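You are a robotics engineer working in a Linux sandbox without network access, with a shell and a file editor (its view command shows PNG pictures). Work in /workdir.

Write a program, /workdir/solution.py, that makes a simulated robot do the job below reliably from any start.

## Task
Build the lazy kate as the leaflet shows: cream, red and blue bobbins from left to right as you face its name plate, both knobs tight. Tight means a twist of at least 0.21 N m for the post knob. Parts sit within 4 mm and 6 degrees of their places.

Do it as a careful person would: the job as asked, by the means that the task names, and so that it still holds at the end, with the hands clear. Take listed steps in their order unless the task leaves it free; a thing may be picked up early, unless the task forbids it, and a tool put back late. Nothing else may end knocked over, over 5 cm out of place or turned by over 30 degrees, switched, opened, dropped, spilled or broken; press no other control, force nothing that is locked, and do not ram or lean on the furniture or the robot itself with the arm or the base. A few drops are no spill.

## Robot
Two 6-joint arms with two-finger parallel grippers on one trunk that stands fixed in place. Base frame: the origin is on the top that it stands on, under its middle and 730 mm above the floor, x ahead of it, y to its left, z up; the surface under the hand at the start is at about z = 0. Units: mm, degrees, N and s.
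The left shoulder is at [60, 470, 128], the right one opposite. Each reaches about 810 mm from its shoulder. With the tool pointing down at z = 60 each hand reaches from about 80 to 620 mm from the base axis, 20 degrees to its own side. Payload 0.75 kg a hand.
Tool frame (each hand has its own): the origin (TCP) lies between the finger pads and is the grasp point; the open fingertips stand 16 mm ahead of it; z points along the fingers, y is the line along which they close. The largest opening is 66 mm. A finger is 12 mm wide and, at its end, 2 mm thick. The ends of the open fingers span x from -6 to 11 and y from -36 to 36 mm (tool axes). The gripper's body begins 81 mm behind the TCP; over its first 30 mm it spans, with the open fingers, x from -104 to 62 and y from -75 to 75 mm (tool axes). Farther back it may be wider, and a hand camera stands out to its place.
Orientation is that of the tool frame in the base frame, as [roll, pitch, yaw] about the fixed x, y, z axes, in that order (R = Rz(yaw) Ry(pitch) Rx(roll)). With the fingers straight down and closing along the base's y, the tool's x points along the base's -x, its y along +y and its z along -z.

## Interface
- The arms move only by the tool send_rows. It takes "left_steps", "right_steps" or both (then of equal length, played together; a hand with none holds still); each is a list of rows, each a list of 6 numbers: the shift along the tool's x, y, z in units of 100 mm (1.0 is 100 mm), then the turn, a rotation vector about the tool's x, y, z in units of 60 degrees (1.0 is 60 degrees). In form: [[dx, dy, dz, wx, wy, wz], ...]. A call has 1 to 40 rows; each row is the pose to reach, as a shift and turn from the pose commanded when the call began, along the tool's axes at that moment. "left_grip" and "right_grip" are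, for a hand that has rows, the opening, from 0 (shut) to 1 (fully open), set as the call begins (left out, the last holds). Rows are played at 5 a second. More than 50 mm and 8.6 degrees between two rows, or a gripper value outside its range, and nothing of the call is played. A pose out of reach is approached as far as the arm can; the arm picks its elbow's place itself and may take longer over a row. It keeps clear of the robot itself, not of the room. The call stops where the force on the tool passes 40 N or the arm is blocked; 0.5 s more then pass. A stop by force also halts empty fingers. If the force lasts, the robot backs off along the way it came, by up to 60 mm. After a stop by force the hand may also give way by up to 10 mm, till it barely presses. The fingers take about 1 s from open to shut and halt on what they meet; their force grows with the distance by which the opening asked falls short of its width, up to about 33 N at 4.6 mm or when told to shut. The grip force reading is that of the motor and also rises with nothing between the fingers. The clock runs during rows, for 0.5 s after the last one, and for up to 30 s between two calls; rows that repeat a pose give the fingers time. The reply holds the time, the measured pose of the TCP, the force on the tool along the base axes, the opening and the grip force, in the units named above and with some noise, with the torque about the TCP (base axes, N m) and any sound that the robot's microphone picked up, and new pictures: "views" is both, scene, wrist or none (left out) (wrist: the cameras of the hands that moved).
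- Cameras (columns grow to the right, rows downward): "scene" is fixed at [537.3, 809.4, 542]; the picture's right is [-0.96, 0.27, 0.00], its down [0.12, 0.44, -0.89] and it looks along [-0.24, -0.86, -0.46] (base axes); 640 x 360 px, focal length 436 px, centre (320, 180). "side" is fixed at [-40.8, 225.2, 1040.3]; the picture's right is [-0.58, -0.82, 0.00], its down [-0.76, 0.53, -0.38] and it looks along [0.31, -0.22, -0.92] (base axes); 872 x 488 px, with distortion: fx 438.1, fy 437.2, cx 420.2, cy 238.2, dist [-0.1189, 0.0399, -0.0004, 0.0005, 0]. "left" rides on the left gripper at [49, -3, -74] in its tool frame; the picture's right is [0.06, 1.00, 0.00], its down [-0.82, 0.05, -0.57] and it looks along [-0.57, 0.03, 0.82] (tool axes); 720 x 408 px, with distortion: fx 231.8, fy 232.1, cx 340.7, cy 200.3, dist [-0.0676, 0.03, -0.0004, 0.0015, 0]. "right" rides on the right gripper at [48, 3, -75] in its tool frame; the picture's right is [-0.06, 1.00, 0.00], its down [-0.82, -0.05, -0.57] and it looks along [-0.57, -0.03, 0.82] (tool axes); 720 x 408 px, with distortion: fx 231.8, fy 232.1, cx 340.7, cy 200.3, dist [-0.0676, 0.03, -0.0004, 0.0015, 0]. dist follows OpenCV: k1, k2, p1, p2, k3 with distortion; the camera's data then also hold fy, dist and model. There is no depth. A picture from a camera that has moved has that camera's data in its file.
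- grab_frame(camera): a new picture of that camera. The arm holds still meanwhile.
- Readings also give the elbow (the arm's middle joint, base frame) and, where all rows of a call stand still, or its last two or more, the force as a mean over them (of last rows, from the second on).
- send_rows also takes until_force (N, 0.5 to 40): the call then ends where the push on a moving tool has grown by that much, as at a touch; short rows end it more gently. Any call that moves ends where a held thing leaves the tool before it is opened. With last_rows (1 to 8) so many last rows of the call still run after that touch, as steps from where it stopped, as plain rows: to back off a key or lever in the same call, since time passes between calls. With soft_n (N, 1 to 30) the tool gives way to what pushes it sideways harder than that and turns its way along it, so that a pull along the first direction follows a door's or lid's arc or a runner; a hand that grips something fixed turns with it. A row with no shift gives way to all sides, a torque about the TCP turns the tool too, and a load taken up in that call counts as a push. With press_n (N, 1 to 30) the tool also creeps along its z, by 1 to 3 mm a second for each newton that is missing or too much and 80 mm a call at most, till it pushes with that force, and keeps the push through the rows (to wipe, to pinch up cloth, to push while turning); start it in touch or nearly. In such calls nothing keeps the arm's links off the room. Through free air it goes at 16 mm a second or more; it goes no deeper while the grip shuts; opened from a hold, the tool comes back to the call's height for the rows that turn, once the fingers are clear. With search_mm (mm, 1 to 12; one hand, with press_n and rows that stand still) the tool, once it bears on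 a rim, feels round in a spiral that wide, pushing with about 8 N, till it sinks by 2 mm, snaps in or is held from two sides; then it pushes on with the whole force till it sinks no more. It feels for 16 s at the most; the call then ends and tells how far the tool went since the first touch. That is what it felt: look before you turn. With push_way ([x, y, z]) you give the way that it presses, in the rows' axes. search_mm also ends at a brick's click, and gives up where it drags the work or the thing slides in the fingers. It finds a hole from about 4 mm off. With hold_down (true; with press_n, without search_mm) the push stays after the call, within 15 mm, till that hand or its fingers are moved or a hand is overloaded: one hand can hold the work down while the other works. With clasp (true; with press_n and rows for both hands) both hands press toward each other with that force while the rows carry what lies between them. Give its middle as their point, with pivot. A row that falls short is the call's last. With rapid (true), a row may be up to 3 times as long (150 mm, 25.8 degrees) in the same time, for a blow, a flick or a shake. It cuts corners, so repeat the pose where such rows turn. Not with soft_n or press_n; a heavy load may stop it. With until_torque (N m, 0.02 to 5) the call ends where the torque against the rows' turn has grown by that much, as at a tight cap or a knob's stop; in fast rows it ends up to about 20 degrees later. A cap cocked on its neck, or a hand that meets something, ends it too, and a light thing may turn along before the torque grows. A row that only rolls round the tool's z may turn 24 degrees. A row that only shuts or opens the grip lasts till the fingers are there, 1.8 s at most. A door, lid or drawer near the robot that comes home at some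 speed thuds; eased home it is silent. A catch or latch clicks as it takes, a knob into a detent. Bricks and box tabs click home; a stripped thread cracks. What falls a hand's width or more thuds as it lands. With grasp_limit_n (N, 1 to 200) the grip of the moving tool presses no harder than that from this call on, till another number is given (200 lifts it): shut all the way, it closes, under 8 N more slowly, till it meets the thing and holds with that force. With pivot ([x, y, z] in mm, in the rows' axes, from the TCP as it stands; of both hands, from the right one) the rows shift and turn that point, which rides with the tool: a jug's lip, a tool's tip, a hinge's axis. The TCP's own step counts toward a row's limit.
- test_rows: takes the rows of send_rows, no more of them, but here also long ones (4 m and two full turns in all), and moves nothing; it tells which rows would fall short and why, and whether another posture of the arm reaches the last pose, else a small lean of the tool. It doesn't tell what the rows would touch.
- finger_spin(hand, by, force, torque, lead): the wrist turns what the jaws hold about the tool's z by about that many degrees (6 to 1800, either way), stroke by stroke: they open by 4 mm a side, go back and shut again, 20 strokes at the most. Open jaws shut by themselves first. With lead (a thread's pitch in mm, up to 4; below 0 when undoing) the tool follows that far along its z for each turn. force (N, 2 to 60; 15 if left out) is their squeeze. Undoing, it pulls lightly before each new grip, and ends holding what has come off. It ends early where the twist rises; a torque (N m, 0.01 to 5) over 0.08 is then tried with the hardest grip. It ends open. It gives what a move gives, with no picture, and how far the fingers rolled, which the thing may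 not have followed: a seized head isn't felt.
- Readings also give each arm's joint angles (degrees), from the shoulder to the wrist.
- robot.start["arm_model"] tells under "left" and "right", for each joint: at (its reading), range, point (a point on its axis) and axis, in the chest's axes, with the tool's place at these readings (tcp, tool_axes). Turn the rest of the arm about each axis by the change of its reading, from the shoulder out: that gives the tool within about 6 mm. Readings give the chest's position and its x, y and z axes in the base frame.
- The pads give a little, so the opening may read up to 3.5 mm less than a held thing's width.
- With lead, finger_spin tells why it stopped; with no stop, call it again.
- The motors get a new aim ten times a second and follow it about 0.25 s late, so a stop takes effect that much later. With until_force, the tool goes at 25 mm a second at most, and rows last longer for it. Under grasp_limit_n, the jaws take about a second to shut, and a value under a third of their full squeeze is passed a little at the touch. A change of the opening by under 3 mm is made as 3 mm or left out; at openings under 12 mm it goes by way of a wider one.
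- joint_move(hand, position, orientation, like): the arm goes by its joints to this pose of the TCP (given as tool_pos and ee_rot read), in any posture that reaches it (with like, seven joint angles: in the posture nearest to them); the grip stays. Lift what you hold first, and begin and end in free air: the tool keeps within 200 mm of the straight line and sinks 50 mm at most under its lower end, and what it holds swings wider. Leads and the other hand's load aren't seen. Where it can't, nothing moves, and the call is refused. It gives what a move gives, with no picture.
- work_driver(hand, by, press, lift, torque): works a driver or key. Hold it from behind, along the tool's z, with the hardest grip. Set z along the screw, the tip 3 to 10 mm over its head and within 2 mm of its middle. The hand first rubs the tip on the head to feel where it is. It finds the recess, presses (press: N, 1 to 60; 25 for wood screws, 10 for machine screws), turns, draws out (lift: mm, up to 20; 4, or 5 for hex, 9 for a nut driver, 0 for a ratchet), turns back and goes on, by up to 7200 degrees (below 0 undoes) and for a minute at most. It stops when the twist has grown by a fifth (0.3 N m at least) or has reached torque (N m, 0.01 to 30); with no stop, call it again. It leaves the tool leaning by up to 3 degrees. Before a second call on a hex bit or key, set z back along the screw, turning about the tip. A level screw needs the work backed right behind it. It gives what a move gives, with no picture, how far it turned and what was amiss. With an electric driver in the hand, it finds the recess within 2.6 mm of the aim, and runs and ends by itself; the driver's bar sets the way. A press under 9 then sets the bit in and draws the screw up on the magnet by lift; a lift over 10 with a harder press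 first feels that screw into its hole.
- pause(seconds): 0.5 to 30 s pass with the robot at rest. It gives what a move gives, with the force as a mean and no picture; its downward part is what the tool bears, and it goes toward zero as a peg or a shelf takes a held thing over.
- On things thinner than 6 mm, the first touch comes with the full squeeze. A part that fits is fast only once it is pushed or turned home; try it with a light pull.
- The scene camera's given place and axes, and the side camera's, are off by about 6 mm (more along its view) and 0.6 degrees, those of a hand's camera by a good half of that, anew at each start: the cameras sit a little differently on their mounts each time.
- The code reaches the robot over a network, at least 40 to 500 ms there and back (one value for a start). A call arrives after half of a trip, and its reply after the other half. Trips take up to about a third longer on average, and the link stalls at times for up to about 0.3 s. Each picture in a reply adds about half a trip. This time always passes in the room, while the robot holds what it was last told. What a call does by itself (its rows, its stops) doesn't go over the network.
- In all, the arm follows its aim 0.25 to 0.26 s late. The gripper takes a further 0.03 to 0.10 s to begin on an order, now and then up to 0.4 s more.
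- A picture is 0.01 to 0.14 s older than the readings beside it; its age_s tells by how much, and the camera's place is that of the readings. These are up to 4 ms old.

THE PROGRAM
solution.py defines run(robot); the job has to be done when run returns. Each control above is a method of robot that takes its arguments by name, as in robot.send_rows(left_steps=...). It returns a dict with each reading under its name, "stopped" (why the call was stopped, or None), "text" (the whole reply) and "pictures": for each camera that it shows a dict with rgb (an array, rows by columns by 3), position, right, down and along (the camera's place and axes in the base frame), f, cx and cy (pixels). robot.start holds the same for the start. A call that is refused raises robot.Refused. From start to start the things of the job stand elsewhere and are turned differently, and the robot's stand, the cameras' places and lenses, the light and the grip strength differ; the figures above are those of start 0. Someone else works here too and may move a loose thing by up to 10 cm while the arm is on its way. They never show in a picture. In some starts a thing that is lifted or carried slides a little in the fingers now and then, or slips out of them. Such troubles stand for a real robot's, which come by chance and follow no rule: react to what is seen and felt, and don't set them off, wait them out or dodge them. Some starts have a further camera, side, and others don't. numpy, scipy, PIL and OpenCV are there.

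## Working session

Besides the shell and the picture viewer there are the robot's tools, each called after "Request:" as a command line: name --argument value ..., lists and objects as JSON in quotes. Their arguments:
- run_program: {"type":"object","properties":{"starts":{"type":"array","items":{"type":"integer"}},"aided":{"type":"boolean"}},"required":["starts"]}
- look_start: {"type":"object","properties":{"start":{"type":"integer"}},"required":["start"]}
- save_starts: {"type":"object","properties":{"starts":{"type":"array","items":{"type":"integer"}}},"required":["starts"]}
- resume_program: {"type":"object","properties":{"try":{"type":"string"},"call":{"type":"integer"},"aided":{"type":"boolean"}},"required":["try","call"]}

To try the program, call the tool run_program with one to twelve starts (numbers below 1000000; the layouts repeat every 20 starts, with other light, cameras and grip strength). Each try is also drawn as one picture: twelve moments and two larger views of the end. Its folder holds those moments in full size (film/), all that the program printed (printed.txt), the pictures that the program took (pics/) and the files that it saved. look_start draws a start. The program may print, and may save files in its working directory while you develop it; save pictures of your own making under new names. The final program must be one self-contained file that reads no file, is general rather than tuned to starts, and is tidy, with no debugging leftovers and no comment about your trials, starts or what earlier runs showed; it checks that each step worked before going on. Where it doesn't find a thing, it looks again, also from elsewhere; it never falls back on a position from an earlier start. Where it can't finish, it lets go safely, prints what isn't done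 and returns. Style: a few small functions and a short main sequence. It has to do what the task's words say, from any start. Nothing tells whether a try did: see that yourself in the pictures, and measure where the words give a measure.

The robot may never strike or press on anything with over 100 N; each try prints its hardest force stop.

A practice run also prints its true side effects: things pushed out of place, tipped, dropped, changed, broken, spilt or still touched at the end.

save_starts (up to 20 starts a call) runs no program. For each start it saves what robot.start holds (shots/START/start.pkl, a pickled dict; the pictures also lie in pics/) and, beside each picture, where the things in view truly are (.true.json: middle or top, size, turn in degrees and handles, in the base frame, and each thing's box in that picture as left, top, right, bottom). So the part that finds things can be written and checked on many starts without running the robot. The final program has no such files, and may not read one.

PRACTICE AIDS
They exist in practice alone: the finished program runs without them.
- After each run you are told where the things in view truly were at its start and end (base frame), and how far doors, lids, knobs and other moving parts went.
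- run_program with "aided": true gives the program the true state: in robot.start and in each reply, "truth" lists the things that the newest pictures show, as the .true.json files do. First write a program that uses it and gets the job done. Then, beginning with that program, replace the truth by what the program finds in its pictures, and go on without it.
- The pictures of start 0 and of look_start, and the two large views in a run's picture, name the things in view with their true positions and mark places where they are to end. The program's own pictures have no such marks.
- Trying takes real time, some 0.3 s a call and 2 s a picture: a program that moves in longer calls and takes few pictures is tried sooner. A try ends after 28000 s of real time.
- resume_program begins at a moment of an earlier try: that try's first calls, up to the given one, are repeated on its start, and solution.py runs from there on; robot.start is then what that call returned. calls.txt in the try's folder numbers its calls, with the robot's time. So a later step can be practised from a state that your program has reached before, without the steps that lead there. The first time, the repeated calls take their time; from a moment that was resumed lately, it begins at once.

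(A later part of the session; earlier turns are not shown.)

```bash
cd /workdir/dev; wc -l src/*; cat src/70_work.py
```

```text
  202 src/10_geometry.py
  179 src/20_kit.py
  204 src/30_arm.py
  278 src/40_vision.py
  124 src/45_finding.py
  242 src/50_bench.py
  142 src/60_plan.py
  349 src/70_work.py
  113 src/80_job.py
 1833 total
# ---------------------------------------------------------------- taking and leaving

def carry(arm, T, pace=15.0, **options):
    """Move the part in the hand straight to a pose."""
    arm.move(T @ inv(arm.grip), pace, **options)


def holds(arm, part):
    return -5.5 < arm.opening - part.width < 3


def check_hold(arm, part):
    if not holds(arm, part):
        raise Trouble('the %s is not in the %s hand' % (part.name, arm.side))


def confirm(bench, arm, part):
    """Refit a loose part with a picture from where the hand is.  Gives the correction."""
    before, others, view = part.T, bench.things(part), bench.look(arm)
    try_pose([view] + nearest_views(part.views, before[:3, 3], others, 3), part, before, others, (3, 3, 1, 3, 3, 3), (12, 8, 5, 3, 2))
    share, count = support([view], part, others + [part])
    say('confirm', part.name, share, count, gap(part.T, before))
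    least, part.seen_twice = 0.3 if part.seen_twice else part.sure, False
    if share < least or count < 15:
        part.T = before
        raise Trouble('the %s is not where it was' % part.name)
    return part.T @ inv(before)


def pick_up(bench, plan):
    """Grip the part and lift it; False if it lies so differently that the plan no longer holds."""
    part, arm, stance = plan.part, plan.arm, plan.take
    bench.travel(arm, arm.joints(backed(stance.T @ plan.grasp)), stance.opening)
    source = confirm(bench, arm, part) @ stance.T
    if norm(gap(source, stance.T)[:3]) > 5 or norm((source - stance.T)[:3, 2]) > 0.15:
        return False
    tool = source @ plan.grasp
    arm.move(backed(tool, 0.2), 12)
    arm.settle(backed(tool, 0.2), 1.5, 2)
    arm.move(tool, 5, touching=True)
    miss = gap(tool, arm.tool())[:3]
    if norm(miss) > 3:
        arm.move(shifted(tool, miss * min(1, min(arm.give(8), 6) / norm(miss))), 5, touching=True)
    if part.name == 'rod' and abs(source[2, 2]) < 0.7:      # too thin to judge its height: the tips ride on the floor
        arm.move(shifted(tool, -Z * (2 + arm.give(4))), 5, touching=True)
    left = gap(tool, arm.tool())[:3]
    arm.set_opening(0)
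    say('grip', miss, left, arm.opening)
    check_hold(arm, part)
    arm.load, arm.grip = part, pose(apply(inv(arm.tool()), source[:3, 3]) * (1, 0, 1), plan.grasp[:3, :3].T)
    roof = Obstacles(bench.easel.placed())
    lift = next((z for z in (LIFT, 30) if roof.clearance(part.placed(shifted(source, Z * z))) > 8), 20)
    arm.move(shifted(arm.tool(), Z * lift), 7)
    check_hold(arm, part)
    return True


def let_go(arm, opening):
    arm.load = None
    arm.set_opening(opening)
    arm.move(backed(arm.tool()), 10)


def set_down(bench, arm, stance):
    part = arm.load
    bench.travel(arm, arm.joints(shifted(stance.T, Z * LIFT) @ inv(arm.grip)))
    measure(bench, arm, [bench.look(arm)])
    carry(arm, shifted(stance.T, Z * 8))
    carry(arm, shifted(stance.T, Z * -2), 4, touching=True)
    let_go(arm, stance.opening)
    part.T, part.views = stance.T, [bench.look(arm)]


def restage(bench, plan):
    """Move a part to where it can be gripped better."""
    if pick_up(bench, plan):
        set_down(bench, plan.arm, plan.leave)


def put_aside(bench, arm):
    """Set the part in the hand down on the board: the way it lies best, or else the way it is held."""
    part = arm.load
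    for R in (*part.rests, part.T[:3, :3]):
        spots = free_spots(bench, part, R)[:16]
        goals = [(drop / 3, shifted(T, Z * drop)) for spot in spots for T in part.alike(spot) for drop in (0, 10)]
        if goals and (stance := leaving_stance(bench, arm, goals, spots[0][2, 3] + LIFT)):
            return set_down(bench, arm, stance)


def draw_nearer(bench, plan):
    """Press the open fingertips on the far edge of the rail and draw it toward the robot."""
    rail, arm, start, end = plan.part, plan.arm, plan.take.T, plan.leave.T
    bench.travel(arm, arm.joints(backed(start)), MAX_OPENING)
    confirm(bench, arm, rail)
    arm.move(shifted(start, Z * 8), 10)
    arm.move(shifted(start, Z * -4), 4, touching=True)
    say('press', gap(arm.tool(), start))
    arm.move(shifted(end, Z * -4), 4, touching=True)
    say('pulled', gap(arm.tool(), end))
    arm.move(shifted(arm.tool(), Z * 15), 5)
    arm.move(backed(arm.tool()))
    rail.T = shifted(rail.T, gap(end, start)[:3])
    bench.find_again(rail)


# ---------------------------------------------------------------- fitting

STROKE = 150    # the wrist turns from -STROKE to STROKE degrees
TIGHT = 0.3     # N m; well over the 0.21 that is asked for


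def play_of(mates):
    """The spreads of rods or posts that may lean in their holes."""
    return {mate: pivoted(mate.T, at_height(mate.T, BASE_TOP - 10)[:3, 3], UPRIGHT, (0.4, 0.4, 0.3, 1, 1, 0.5)) for mate in mates}


def measure(bench, arm, views, mates=()):
    """Fit the part in the hand, the base and the part's mates.  Gives how well the views agree."""
    part, tool, base = arm.load, arm.tool(), bench.base.T
    held, others = part.T, bench.things(part)
    pad = apply(tool, (4, 0, 10))
    spread, fits = pivoted(held, pad, tool[:3, :3], (5, 1, 5, 1, 8, 1)), []
    guesses = [pose(pad - Z * drop, turn(tool[:3, 1] * swing)) @ shifted(held, -pad) for drop in (0, 10) for swing in (0, 12, -12, 25, -25)]
    for guess in guesses + [held @ pose(Z * 6, UPSIDE_DOWN)] * (part.name == 'knob' and len(views) > 1):
        share, T = try_pose(views, part, guess, others, spread, (14, 10, 7, 5, 3, 2))
        fits.append((share - 0.05 * bool(fits), T))
        if fits[0][0] > CLEAR:
            break
    part.T = max(fits, key=lambda fit: fit[0])[1]
    adjust(views, others + [part], {part: spread, bench.base: on_table(0.7, 0.2), **play_of(mates)}, (8, 5, 3, 2, 2))
    for each in bench.parts:
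        if each.fitted and each not in mates:
            each.T = bench.base.T @ inv(base) @ each.T
    arm.hold(part)
    share = support(views, part, others + [part])[0]
    say('measure', share, len(fits), gap(part.T, held), 'base', gap(bench.base.T, base)[[0, 1, 5]], support(views, bench.base, others + [part])[0])
    return share


def lined_up(bench, part, y):
    """The seat as the mates truly stand, turned as nearly like the part as may be."""
    seat, mates = bench.seat(part, y), bench.mates(part, y)
    if mates:
        tops = np.array([apply(mate.T, Z * 77) for mate in mates])
        seat = pose((*tops.mean(0)[:2], seat[2, 3]), seat[:3, :3])
        if len(mates) > 1:
            seat[:3, :3] = turn(Z * (heading_of(tops[0] - tops[1]) + 90))
    seat = min(part.alike(seat), key=lambda T: norm(gap(T, part.T)[3:]))
    return nudge(seat, np.r_[0, 0, 0, 0, 0, gap(part.T, seat)[5]]) if len(part.spins) > 4 else seat


def watch(bench, arm, y, stance, headings):
    """Bring the other hand's camera to see, from the side, where the part is to go in."""
    part, mates = arm.load, bench.mates(arm.load, y)
    down = stance.T @ inv(arm.grip)
    ways = [at_height(down, z) for z in np.linspace(down[2, 3], arm.tool()[2, 3], 4)] + [backed(down)]
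    swept = [pair for T in ways for pair in arm.solids(arm.joints(T), MAX_OPENING)]
    mouth = np.r_[stance.T[:2, 3], part.entry + part.corners[:, 2].min() + 3]
    unlike = [heading_of(down[:3, 1]) - 90] * 2 + headings[-1:]
    return bench.look_at(bench.other(arm), mouth, 0.25, subject=[part, bench.base, *mates], keep_clear=swept, unlike=unlike, slopes=(15, 30, 45))


def line_up(bench, arm, y, stance, headings):
    """Bring the part in the hand to just above its mouth; False if it has slid or is not seen well."""
    part, helper, grip = arm.load, bench.other(arm), arm.grip
    side = watch(bench, arm, y, stance, headings)
    say('watch', side and side.eye, side and side.heading - heading_of(arm.tool()[:3, 1]) + 90)
    headings += [side.heading] if side else []
    for moves in range(5):
        check_hold(arm, part)
        before = part.T
        share = measure(bench, arm, [bench.look(arm)] + ([bench.look(helper) if moves else side] if side else []), bench.mates(part, y))
        if share < 0.35 or norm(gap(arm.grip, grip)[3:]) > 6 or norm(gap(arm.grip, grip)[:3]) > 10:
            return False
        hover = at_height(lined_up(bench, part, y), part.entry + 4)
        miss = gap(hover, part.T)
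        off = norm(miss[:2]) + abs(miss[5]) * RAD * part.corners[:, 1].max() / 2
        if moves and norm(gap(part.T, before)[:3]) < 1.5 and off < 0.6 + 0.2 * moves:
            break
        carry(arm, hover, 8)
        arm.settle(hover @ inv(arm.grip), 0.8)
    return True


def sink(arm, T, pace, slack):
    """Lower the part in the hand toward a pose, and tell whether it gets within `slack` of that height."""
    carry(arm, T, pace, touching=True)
    say('sink', T[2, 3], gap(arm.load.T, T))
    return arm.load.T[2, 3] < T[2, 3] + slack


def missed_studs(rail, posts):
    """The way from each hole of the rail that has not gone on to its stud, the most leaning post first."""
    mouths = apply(rail.T, np.outer(POST_HOLES, Y) - Z * 7)
    tops = [apply(post.T, Z * 79.5) for post in sorted(posts, key=lambda post: post.T[2, 2])]
    ways = [min(top - mouths, key=norm) for top in tops]
    say('ends', mouths[:, 2] + 7, *ways)
    return [way * (1, 1, 0) for way in ways if way[2] < 2]


def on_both_studs(bench, arm, goal):
    """Ease the rail down a little until both ends are seen to be on: with one end off, it would jam further down.

    Where the posts lean apart or together, the end that has gone on draws its post along.
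    """
    rail, posts = arm.load, bench.mates(arm.load, 0)
    for _ in range(4):
        any(sink(arm, at_height(goal, rail.entry - depth), 3, depth - 4) for depth in (5, 7.5, 10))
        measure(bench, arm, [bench.look(each) for each in bench.arms], posts)
        if not (misses := missed_studs(rail, posts)):
            return True
        hover = shifted(rail.T, misses[0] + Z * 3)
        carry(arm, shifted(rail.T, Z * 3), 3, touching=True)
        arm.settle(hover @ inv(arm.grip), 0.6)
        goal = pose(hover[:3, 3], goal[:3, :3])
    return False


def lower(bench, arm, y, stance):
    """Slide the part home from just above its mouth and let go; False if it sticks."""
    part, height = arm.load, stance.T[2, 3]
    goal = lined_up(bench, part, y)
    if not (on_both_studs(bench, arm, goal) if part.name == 'rail' else sink(arm, at_height(goal, part.entry - 9), 3, 4.5)):
        return False
    goal[:2, 3] = bench.seat(part, y)[:2, 3]
    ways = np.array([0 * X, X, -X, Y, -Y]) * 3
    any(sink(arm, shifted(at_height(goal, part.entry - 18), way), 3, 5) for way in ways)
    depth, slack = (3, 7) if height <= part.seat else (0, 15)
    if not any(sink(arm, shifted(at_height(goal, height - depth), way), 7, slack) for way in ways):
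        return False
    let_go(arm, stance.opening)
    return True


def twist_of(arm, reply):
    """The torque with which the thing in the hand resists a clockwise turn."""
    return -np.dot(reply[arm.side + '_wrist_torque'], arm.tool()[:3, 2])


def over_knob(knob, heading):
    return pose((*knob.T[:2, 3], knob.seat + 11.5), pointing(heading, 0))


def regrip(bench, arm, knob, angle, inset):
    """Open, wind the wrist back to an angle, see where the knob is, and shut on it with its axis at tool x = inset."""
    arm.set_opening(45)
    arm.roll(angle, 20)
    before = knob.T
    share, T = try_pose([bench.look(arm)], knob, before, bench.things(knob), (3, 3, 2, 0.3, 0.3, 0.1), (12, 8, 5, 3, 2))
    knob.T = T if share > SURE else before
    say('regrip', share, gap(T, before)[:3], T[2, 3])
    arm.settle(over_knob(knob, heading_of(arm.tool()[:3, 1]) - 90) @ pose(-X * inset), 1.2, 3)
    arm.set_opening(0)
    check_hold(arm, knob)


def tighten(bench, arm, knob, free):
    """Turn on in small steps with the middle of the pads; whether the twist gets to TIGHT over `free`."""
    regrip(bench, arm, knob, -30, 4)
    start, twists = arm.tool()[:3, 3], [0, 0]
    while min(twists[-2:]) < TIGHT:
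        slipping = arm.opening < knob.width - 3 or norm(arm.tool()[:3, 3] - start) > 3.5
        if slipping or len(twists) > 24 or (len(twists) > 10 and max(twists) < 0.1):
            break
        twists.append(twist_of(arm, arm.roll(arm.aim[5] + np.clip((TIGHT - twists[-1]) * 20, 1.5, 4), 5)) - free)
    say('tighten', np.array(twists[2:]) * 100, free * 100, arm.opening, arm.tool()[:3, 3] - start, (inv(arm.tool()) @ knob.T)[:3, 3])
    return min(twists[-2:]) >= TIGHT


def turn_down(bench, arm, knob):
    """Turn a knob that sits on its stud, stroke by stroke, until it is tight."""
    free = [0.04]
    for _ in range(14):
        regrip(bench, arm, knob, -STROKE, 0.5)
        reply = arm.roll(STROKE, 12, until_torque=0.12)
        say('stroke', arm.q[5], twist_of(arm, reply) * 100, arm.opening, arm.tool()[:3, 3] - knob.T[:3, 3])
        if not reply['stopped']:
            free.append(twist_of(arm, reply))
        elif tighten(bench, arm, knob, np.clip(np.median(free), 0, 0.1)):
            arm.move(shifted(arm.tool(), -Z * arm.give(8)), 4, touching=True)     # the turning may have drawn the post up
            say('pushed', arm.tool()[:3, 3] - knob.T[:3, 3])
            return let_go(arm, 45)
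    raise Trouble('a knob does not come tight')


def screw_on(bench, arm, y):
    """Start the knob on its stud from just above it and turn it tight; False if it does not take."""
    knob, goal = arm.load, lined_up(bench, arm.load, y)
    carry(arm, at_height(goal, knob.entry - 10), 3, touching=True)
    say('on stud', gap(knob.T, goal)[:3])
    bench.park(bench.other(arm))
    arm.roll(STROKE, 12, until_torque=0.25)
    say('started', gap(knob.T, goal)[:3])
    if knob.T[2, 3] > knob.entry - 4.5:
        return False
    arm.load, knob.T = None, at_height(goal, knob.T[2, 3])
    turn_down(bench, arm, knob)
    return True


def screw_on_again(bench, knob):
    """Go back to a knob that has been left on its stud, and turn it tight."""
    arm = min(bench.arms, key=lambda arm: norm((arm.root - knob.T)[:3, 3]))
    over = over_knob(knob, heading_of((knob.T - arm.root)[:3, 3]))
    bench.travel(arm, arm.joints(backed(over)), 45)
    confirm(bench, arm, knob)
    arm.move(over, 8)
    turn_down(bench, arm, knob)


def insert(bench, arm, y):
    """Put the part in the hand into or onto its place."""
    part, headings = arm.load, []
    for _ in range(5):
        bench.park(bench.other(arm))
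        stance = leaving_stance(bench, arm, seat_goals(part, bench.seat(part, y)), part.entry + HOVER)
        if not stance:
            break
        bench.travel(arm, arm.joints(at_height(stance.T, part.entry + HOVER) @ inv(arm.grip)))
        if line_up(bench, arm, y, stance, headings):
            if screw_on(bench, arm, y) if part.name == 'knob' else lower(bench, arm, y, stance):
                return
        carry(arm, at_height(part.T, part.entry + HOVER), 7)
    raise Trouble('the %s does not go into its place' % part.name)


def is_seated(bench, part, y, views):
    """Whether the views show the part in its place; they also show how its mates lean now."""
    seat, others, before = bench.seat(part, y), bench.things(part), part.T
    share, T = try_pose(views, part, seat, others, (2, 2, 2, 1, 1, 1), (9, 6, 4, 3, 2))
    part.fitted = share > SURE and norm(gap(T, seat)[:2]) < 4 and abs(gap(T, seat)[2]) < 3
    if not part.fitted:
        part.T = before
    elif mates := bench.mates(part, y):
        adjust(views, others + [part], play_of(mates), (12, 8, 5, 3, 2), [part, bench.base])
    say('seated', share, gap(T, seat), [(apply(m.T, Z * 77) - seat[:3, 3])[:2].round(1) for m in bench.mates(part, y)])
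    return part.fitted


def is_stuck(bench, part, views):
    """Whether the views show the part somewhere between its mouth and its seat."""
    before = part.T
    heights = np.arange(part.entry, part.seat, -8)
    share, T = max((try_pose(views, part, at_height(before, z), bench.things(part), (3, 3, 4, 5, 5, 3)) for z in heights), key=lambda fit: fit[0])
    say('stuck', share, T[:3, 3])
    part.T, part.views = T if share > 0.55 else before, views
    return share > 0.55
```

```bash
cd /workdir/dev; cat src/80_job.py; cat t60.py; cat build.py; cat m1.py
```

```text
# ---------------------------------------------------------------- the job

def take_stock(bench):
    """Find every part of the kit, the tall ones first."""
    bobbins = [Bobbin(colour) for colour in ('red', 'cream', 'blue')]
    for part in [Post(), Post(), Rod(), Rod(), Rod(), *bobbins, Rail(), Whorl(), Whorl(), Whorl(), Knob(), Knob()]:
        if not bench.find(part, bench.views):
            bench.search(part)


def look_again(bench, plan):
    bench.find_again(plan.part)


def choose(bench, name, y, bound=99):
    """What to do next about a loose part of this name, and the plan for it; over the bound, it is rather moved first."""
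    parts = sorted((part for part in bench.parts if part.name == name and not part.fitted),
                   key=lambda part: norm((part.T - bench.seat(part, y))[:2, 3]))
    plans = sorted(filter(None, (fitting_plan(bench, part, bench.seat(part, y)) for part in parts)), key=lambda plan: plan.cost)
    if plans and plans[0].cost < bound:
        return pick_up, plans[0]
    for part in parts:
        if name == 'rail' and (plan := drawing_plan(bench, part)):
            return draw_nearer, plan
        if plan := staging_plan(bench, part, bench.seat(part, y)):
            return restage, plan
    if plans:
        return pick_up, plans[0]
    for part in parts:
        if not part.seen_twice:
            return look_again, Plan(0, part, None, None, None, None)
    raise Lost('a %s lies where no hand can grip it' % name)


def recover(bench, part, y):
    """Sort things out after a mishap with this part."""
    seat = bench.seat(part, y)
    at_seat = norm((part.T - seat)[:2, 3]) < 15
    for arm in bench.arms:
        if arm.load and holds(arm, part):
            if at_seat:
                with suppress(Trouble):
                    carry(arm, at_height(part.T, part.entry + HOVER), 7)
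            bench.park(bench.other(arm))
            return put_aside(bench, arm)
        if arm.load or arm.opening < part.width + 5:
            let_go(arm, min(part.width + 14, MAX_OPENING))
    views = at_seat and bench.look_round(seat[:3, 3], [part, *bench.mates(part, y)], slopes=(25, 45))
    if not (views and (is_seated(bench, part, y, views) or is_stuck(bench, part, views))):
        bench.find_again(part)
    elif part.name == 'knob':
        part.fitted, part.views = False, views
        screw_on_again(bench, part)
        if not is_seated(bench, part, y, bench.look_round(seat[:3, 3], [part], slopes=(25, 45))):
            raise Trouble('the knob is tight but not down')


def fit(bench, name, y, only_ready=False):
    """One step of the leaflet, tried again after mishaps; or only bring the part to where it can be gripped."""
    part, troubled = None, False
    for attempt in range(20):
        try:
            if troubled and part:
                recover(bench, part, y)
            troubled = False
            if arm := next((arm for arm in bench.arms if arm.load), None):
                insert(bench, arm, y)
                troubled = not is_seated(bench, part, y, [bench.look(each) for each in bench.arms])
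                continue
            bench.park_both()
            if part and part.fitted:
                return
            action, plan = choose(bench, name, y, 5.5 if only_ready and attempt < 3 else 99)
            part = plan.part
            say('PLAN', part.name, action.__name__, plan.arm and plan.arm.side, plan.cost, part.T[:3, 3], plan.leave and plan.leave.T[:3, 3])
            if only_ready and action is pick_up:
                return
            action(bench, plan)
        except Trouble as trouble:
            say('TROUBLE', trouble)
            troubled = True
    raise Lost('the %s could not be fitted' % name)


def stand_clear(bench):
    """Put down whatever is still held and take both hands away."""
    for arm in bench.arms:
        with suppress(Trouble):
            if arm.load:
                put_aside(bench, arm)
    for arm in bench.arms:
        with suppress(Trouble):
            if arm.load or arm.opening < 30:
                let_go(arm, MAX_OPENING)
            bench.park(arm)


def run(robot):
    bench, steps = Bench(robot), list(STEPS)
    say('begin', bench)
    try:
        bench.calibrate()
        take_stock(bench)
        bench.find_name_plate()
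        fit(bench, 'rail', 0, only_ready=True)
        while steps:
            fit(bench, *steps[0])
            steps.pop(0)
        print('The lazy kate is built, and both knobs are tight.')
    except (Trouble, Lost) as reason:
        say('LOST', reason)
        print('Stopped: %s. Not fitted: %s.' % (reason, ', '.join(name for name, _ in steps)))
        stand_clear(bench)
from rp import *
import rp
def say(*a): pass
rp.say=say
old_play=play_of
def attempts(run):
    L=[l.split() for l in open('/workdir/runs/%s/trace.txt'%run)]; out=[]
    for w in L:
        if len(w)>2 and w[2]=='measure': lm=int(w[0])
        if len(w)>3 and w[2]=='sink' and w[3]=='181.50': first=(lm,int(w[0]))
        if len(w)>2 and w[2]=='ends': out.append((*first,int(w[0])))
    return out
def ends(b):
    rail=next(p for p in b.parts if p.name=='rail'); ms=sorted(b.mates(rail,0),key=lambda m:-m.T[1,3])
    return np.array(sorted(apply(rail.T,np.outer(POST_HOLES,Y)-Z*7),key=lambda p:-p[1])),np.array([apply(m.T,Z*79.5) for m in ms]),ms
if __name__=='__main__':
  for run in sys.argv[1:]:
    R=Replay(run)
    for lm,sunk,end in attempts(run):
        h0,t0,_=ends(R.bench(lm)); h1,_,_=ends(R.bench(sunk)); h2,_,_=ends(R.bench(end))
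        b=R.bench(lm); arm=next(a for a in b.arms if a.load); pics=R.pics(0,lm)
        views=[R.view(b,next(k for k in pics[::-1] if s in R.L[k][2]['pictures'])) for s in ('left','right')]
        for a in b.arms: a.read(R.reading(lm))
        ms=ends(b)[2]
        def new_play(mates):
            out={}
            for m in mates:
                m.T=min((T for y in POST_HOLES for T in m.alike(b.seat(m,y))),key=lambda T:norm(gap(T,m.T)))
                out[m]=pivoted(m.T,at_height(m.T,BASE_TOP-10)[:3,3],UPRIGHT,(0.3,0.3,1,0.3,0.3,1.5))
            return out
        rp.play_of=new_play
        measure(b,arm,views,ms); h,t,_=ends(b)
        seats=np.array([b.seat(ms[0],y)[:3,3] for y in POST_HOLES])
        f=lambda A:' '.join('[%4.1f %4.1f]'%tuple(a[:2]) for a in A)
        print(run[9:],lm,'lean',f(t-seats),'z',(t[:,2]-179.5).round(1),'| old',f(h1-t0),'| new',f(h+h1-h0-t),'|',''.join('ON ' if z<177.5 else '-- ' for z in h2[:,2]),flush=True)
import sys
from devlib import source
upto = int(sys.argv[2]) if len(sys.argv) > 2 else 99
open('/workdir/solution.py', 'w').write(source(upto) + open('/workdir/dev/logwrap.py').read() + open('/workdir/dev/' + sys.argv[1]).read())
ROBOT = []
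def say(*a):
    if isinstance(a[0], str) and a[0] == 'begin': return ROBOT.append(a[1])
    t = ' '.join('%.2f' % x if isinstance(x, float) else str(np.round(x, 1)) if isinstance(x, np.ndarray) else str(x) for x in a)
    r = ROBOT[0]; r.trace.append('%d t%.0f %s' % (len(r.log) - 1, r.now(), t))
    if len(ROBOT) > 1: r.note(**{'state': state(ROBOT[1])})
def state(b):
    return dict(board=b.board.T, base=b.base.T, arms=[dict(error=a.error, green=a.green, sag=a.sag.copy(), way=a.way.copy(), aim=a.aim.copy(), grip=a.grip, load=b.parts.index(a.load) if a.load in b.parts else None) for a in b.arms],
                parts=[(p.name, p.T, p.fitted) for p in b.parts])
def main(robot):
    ROBOT.append(robot)
    job(robot)
```

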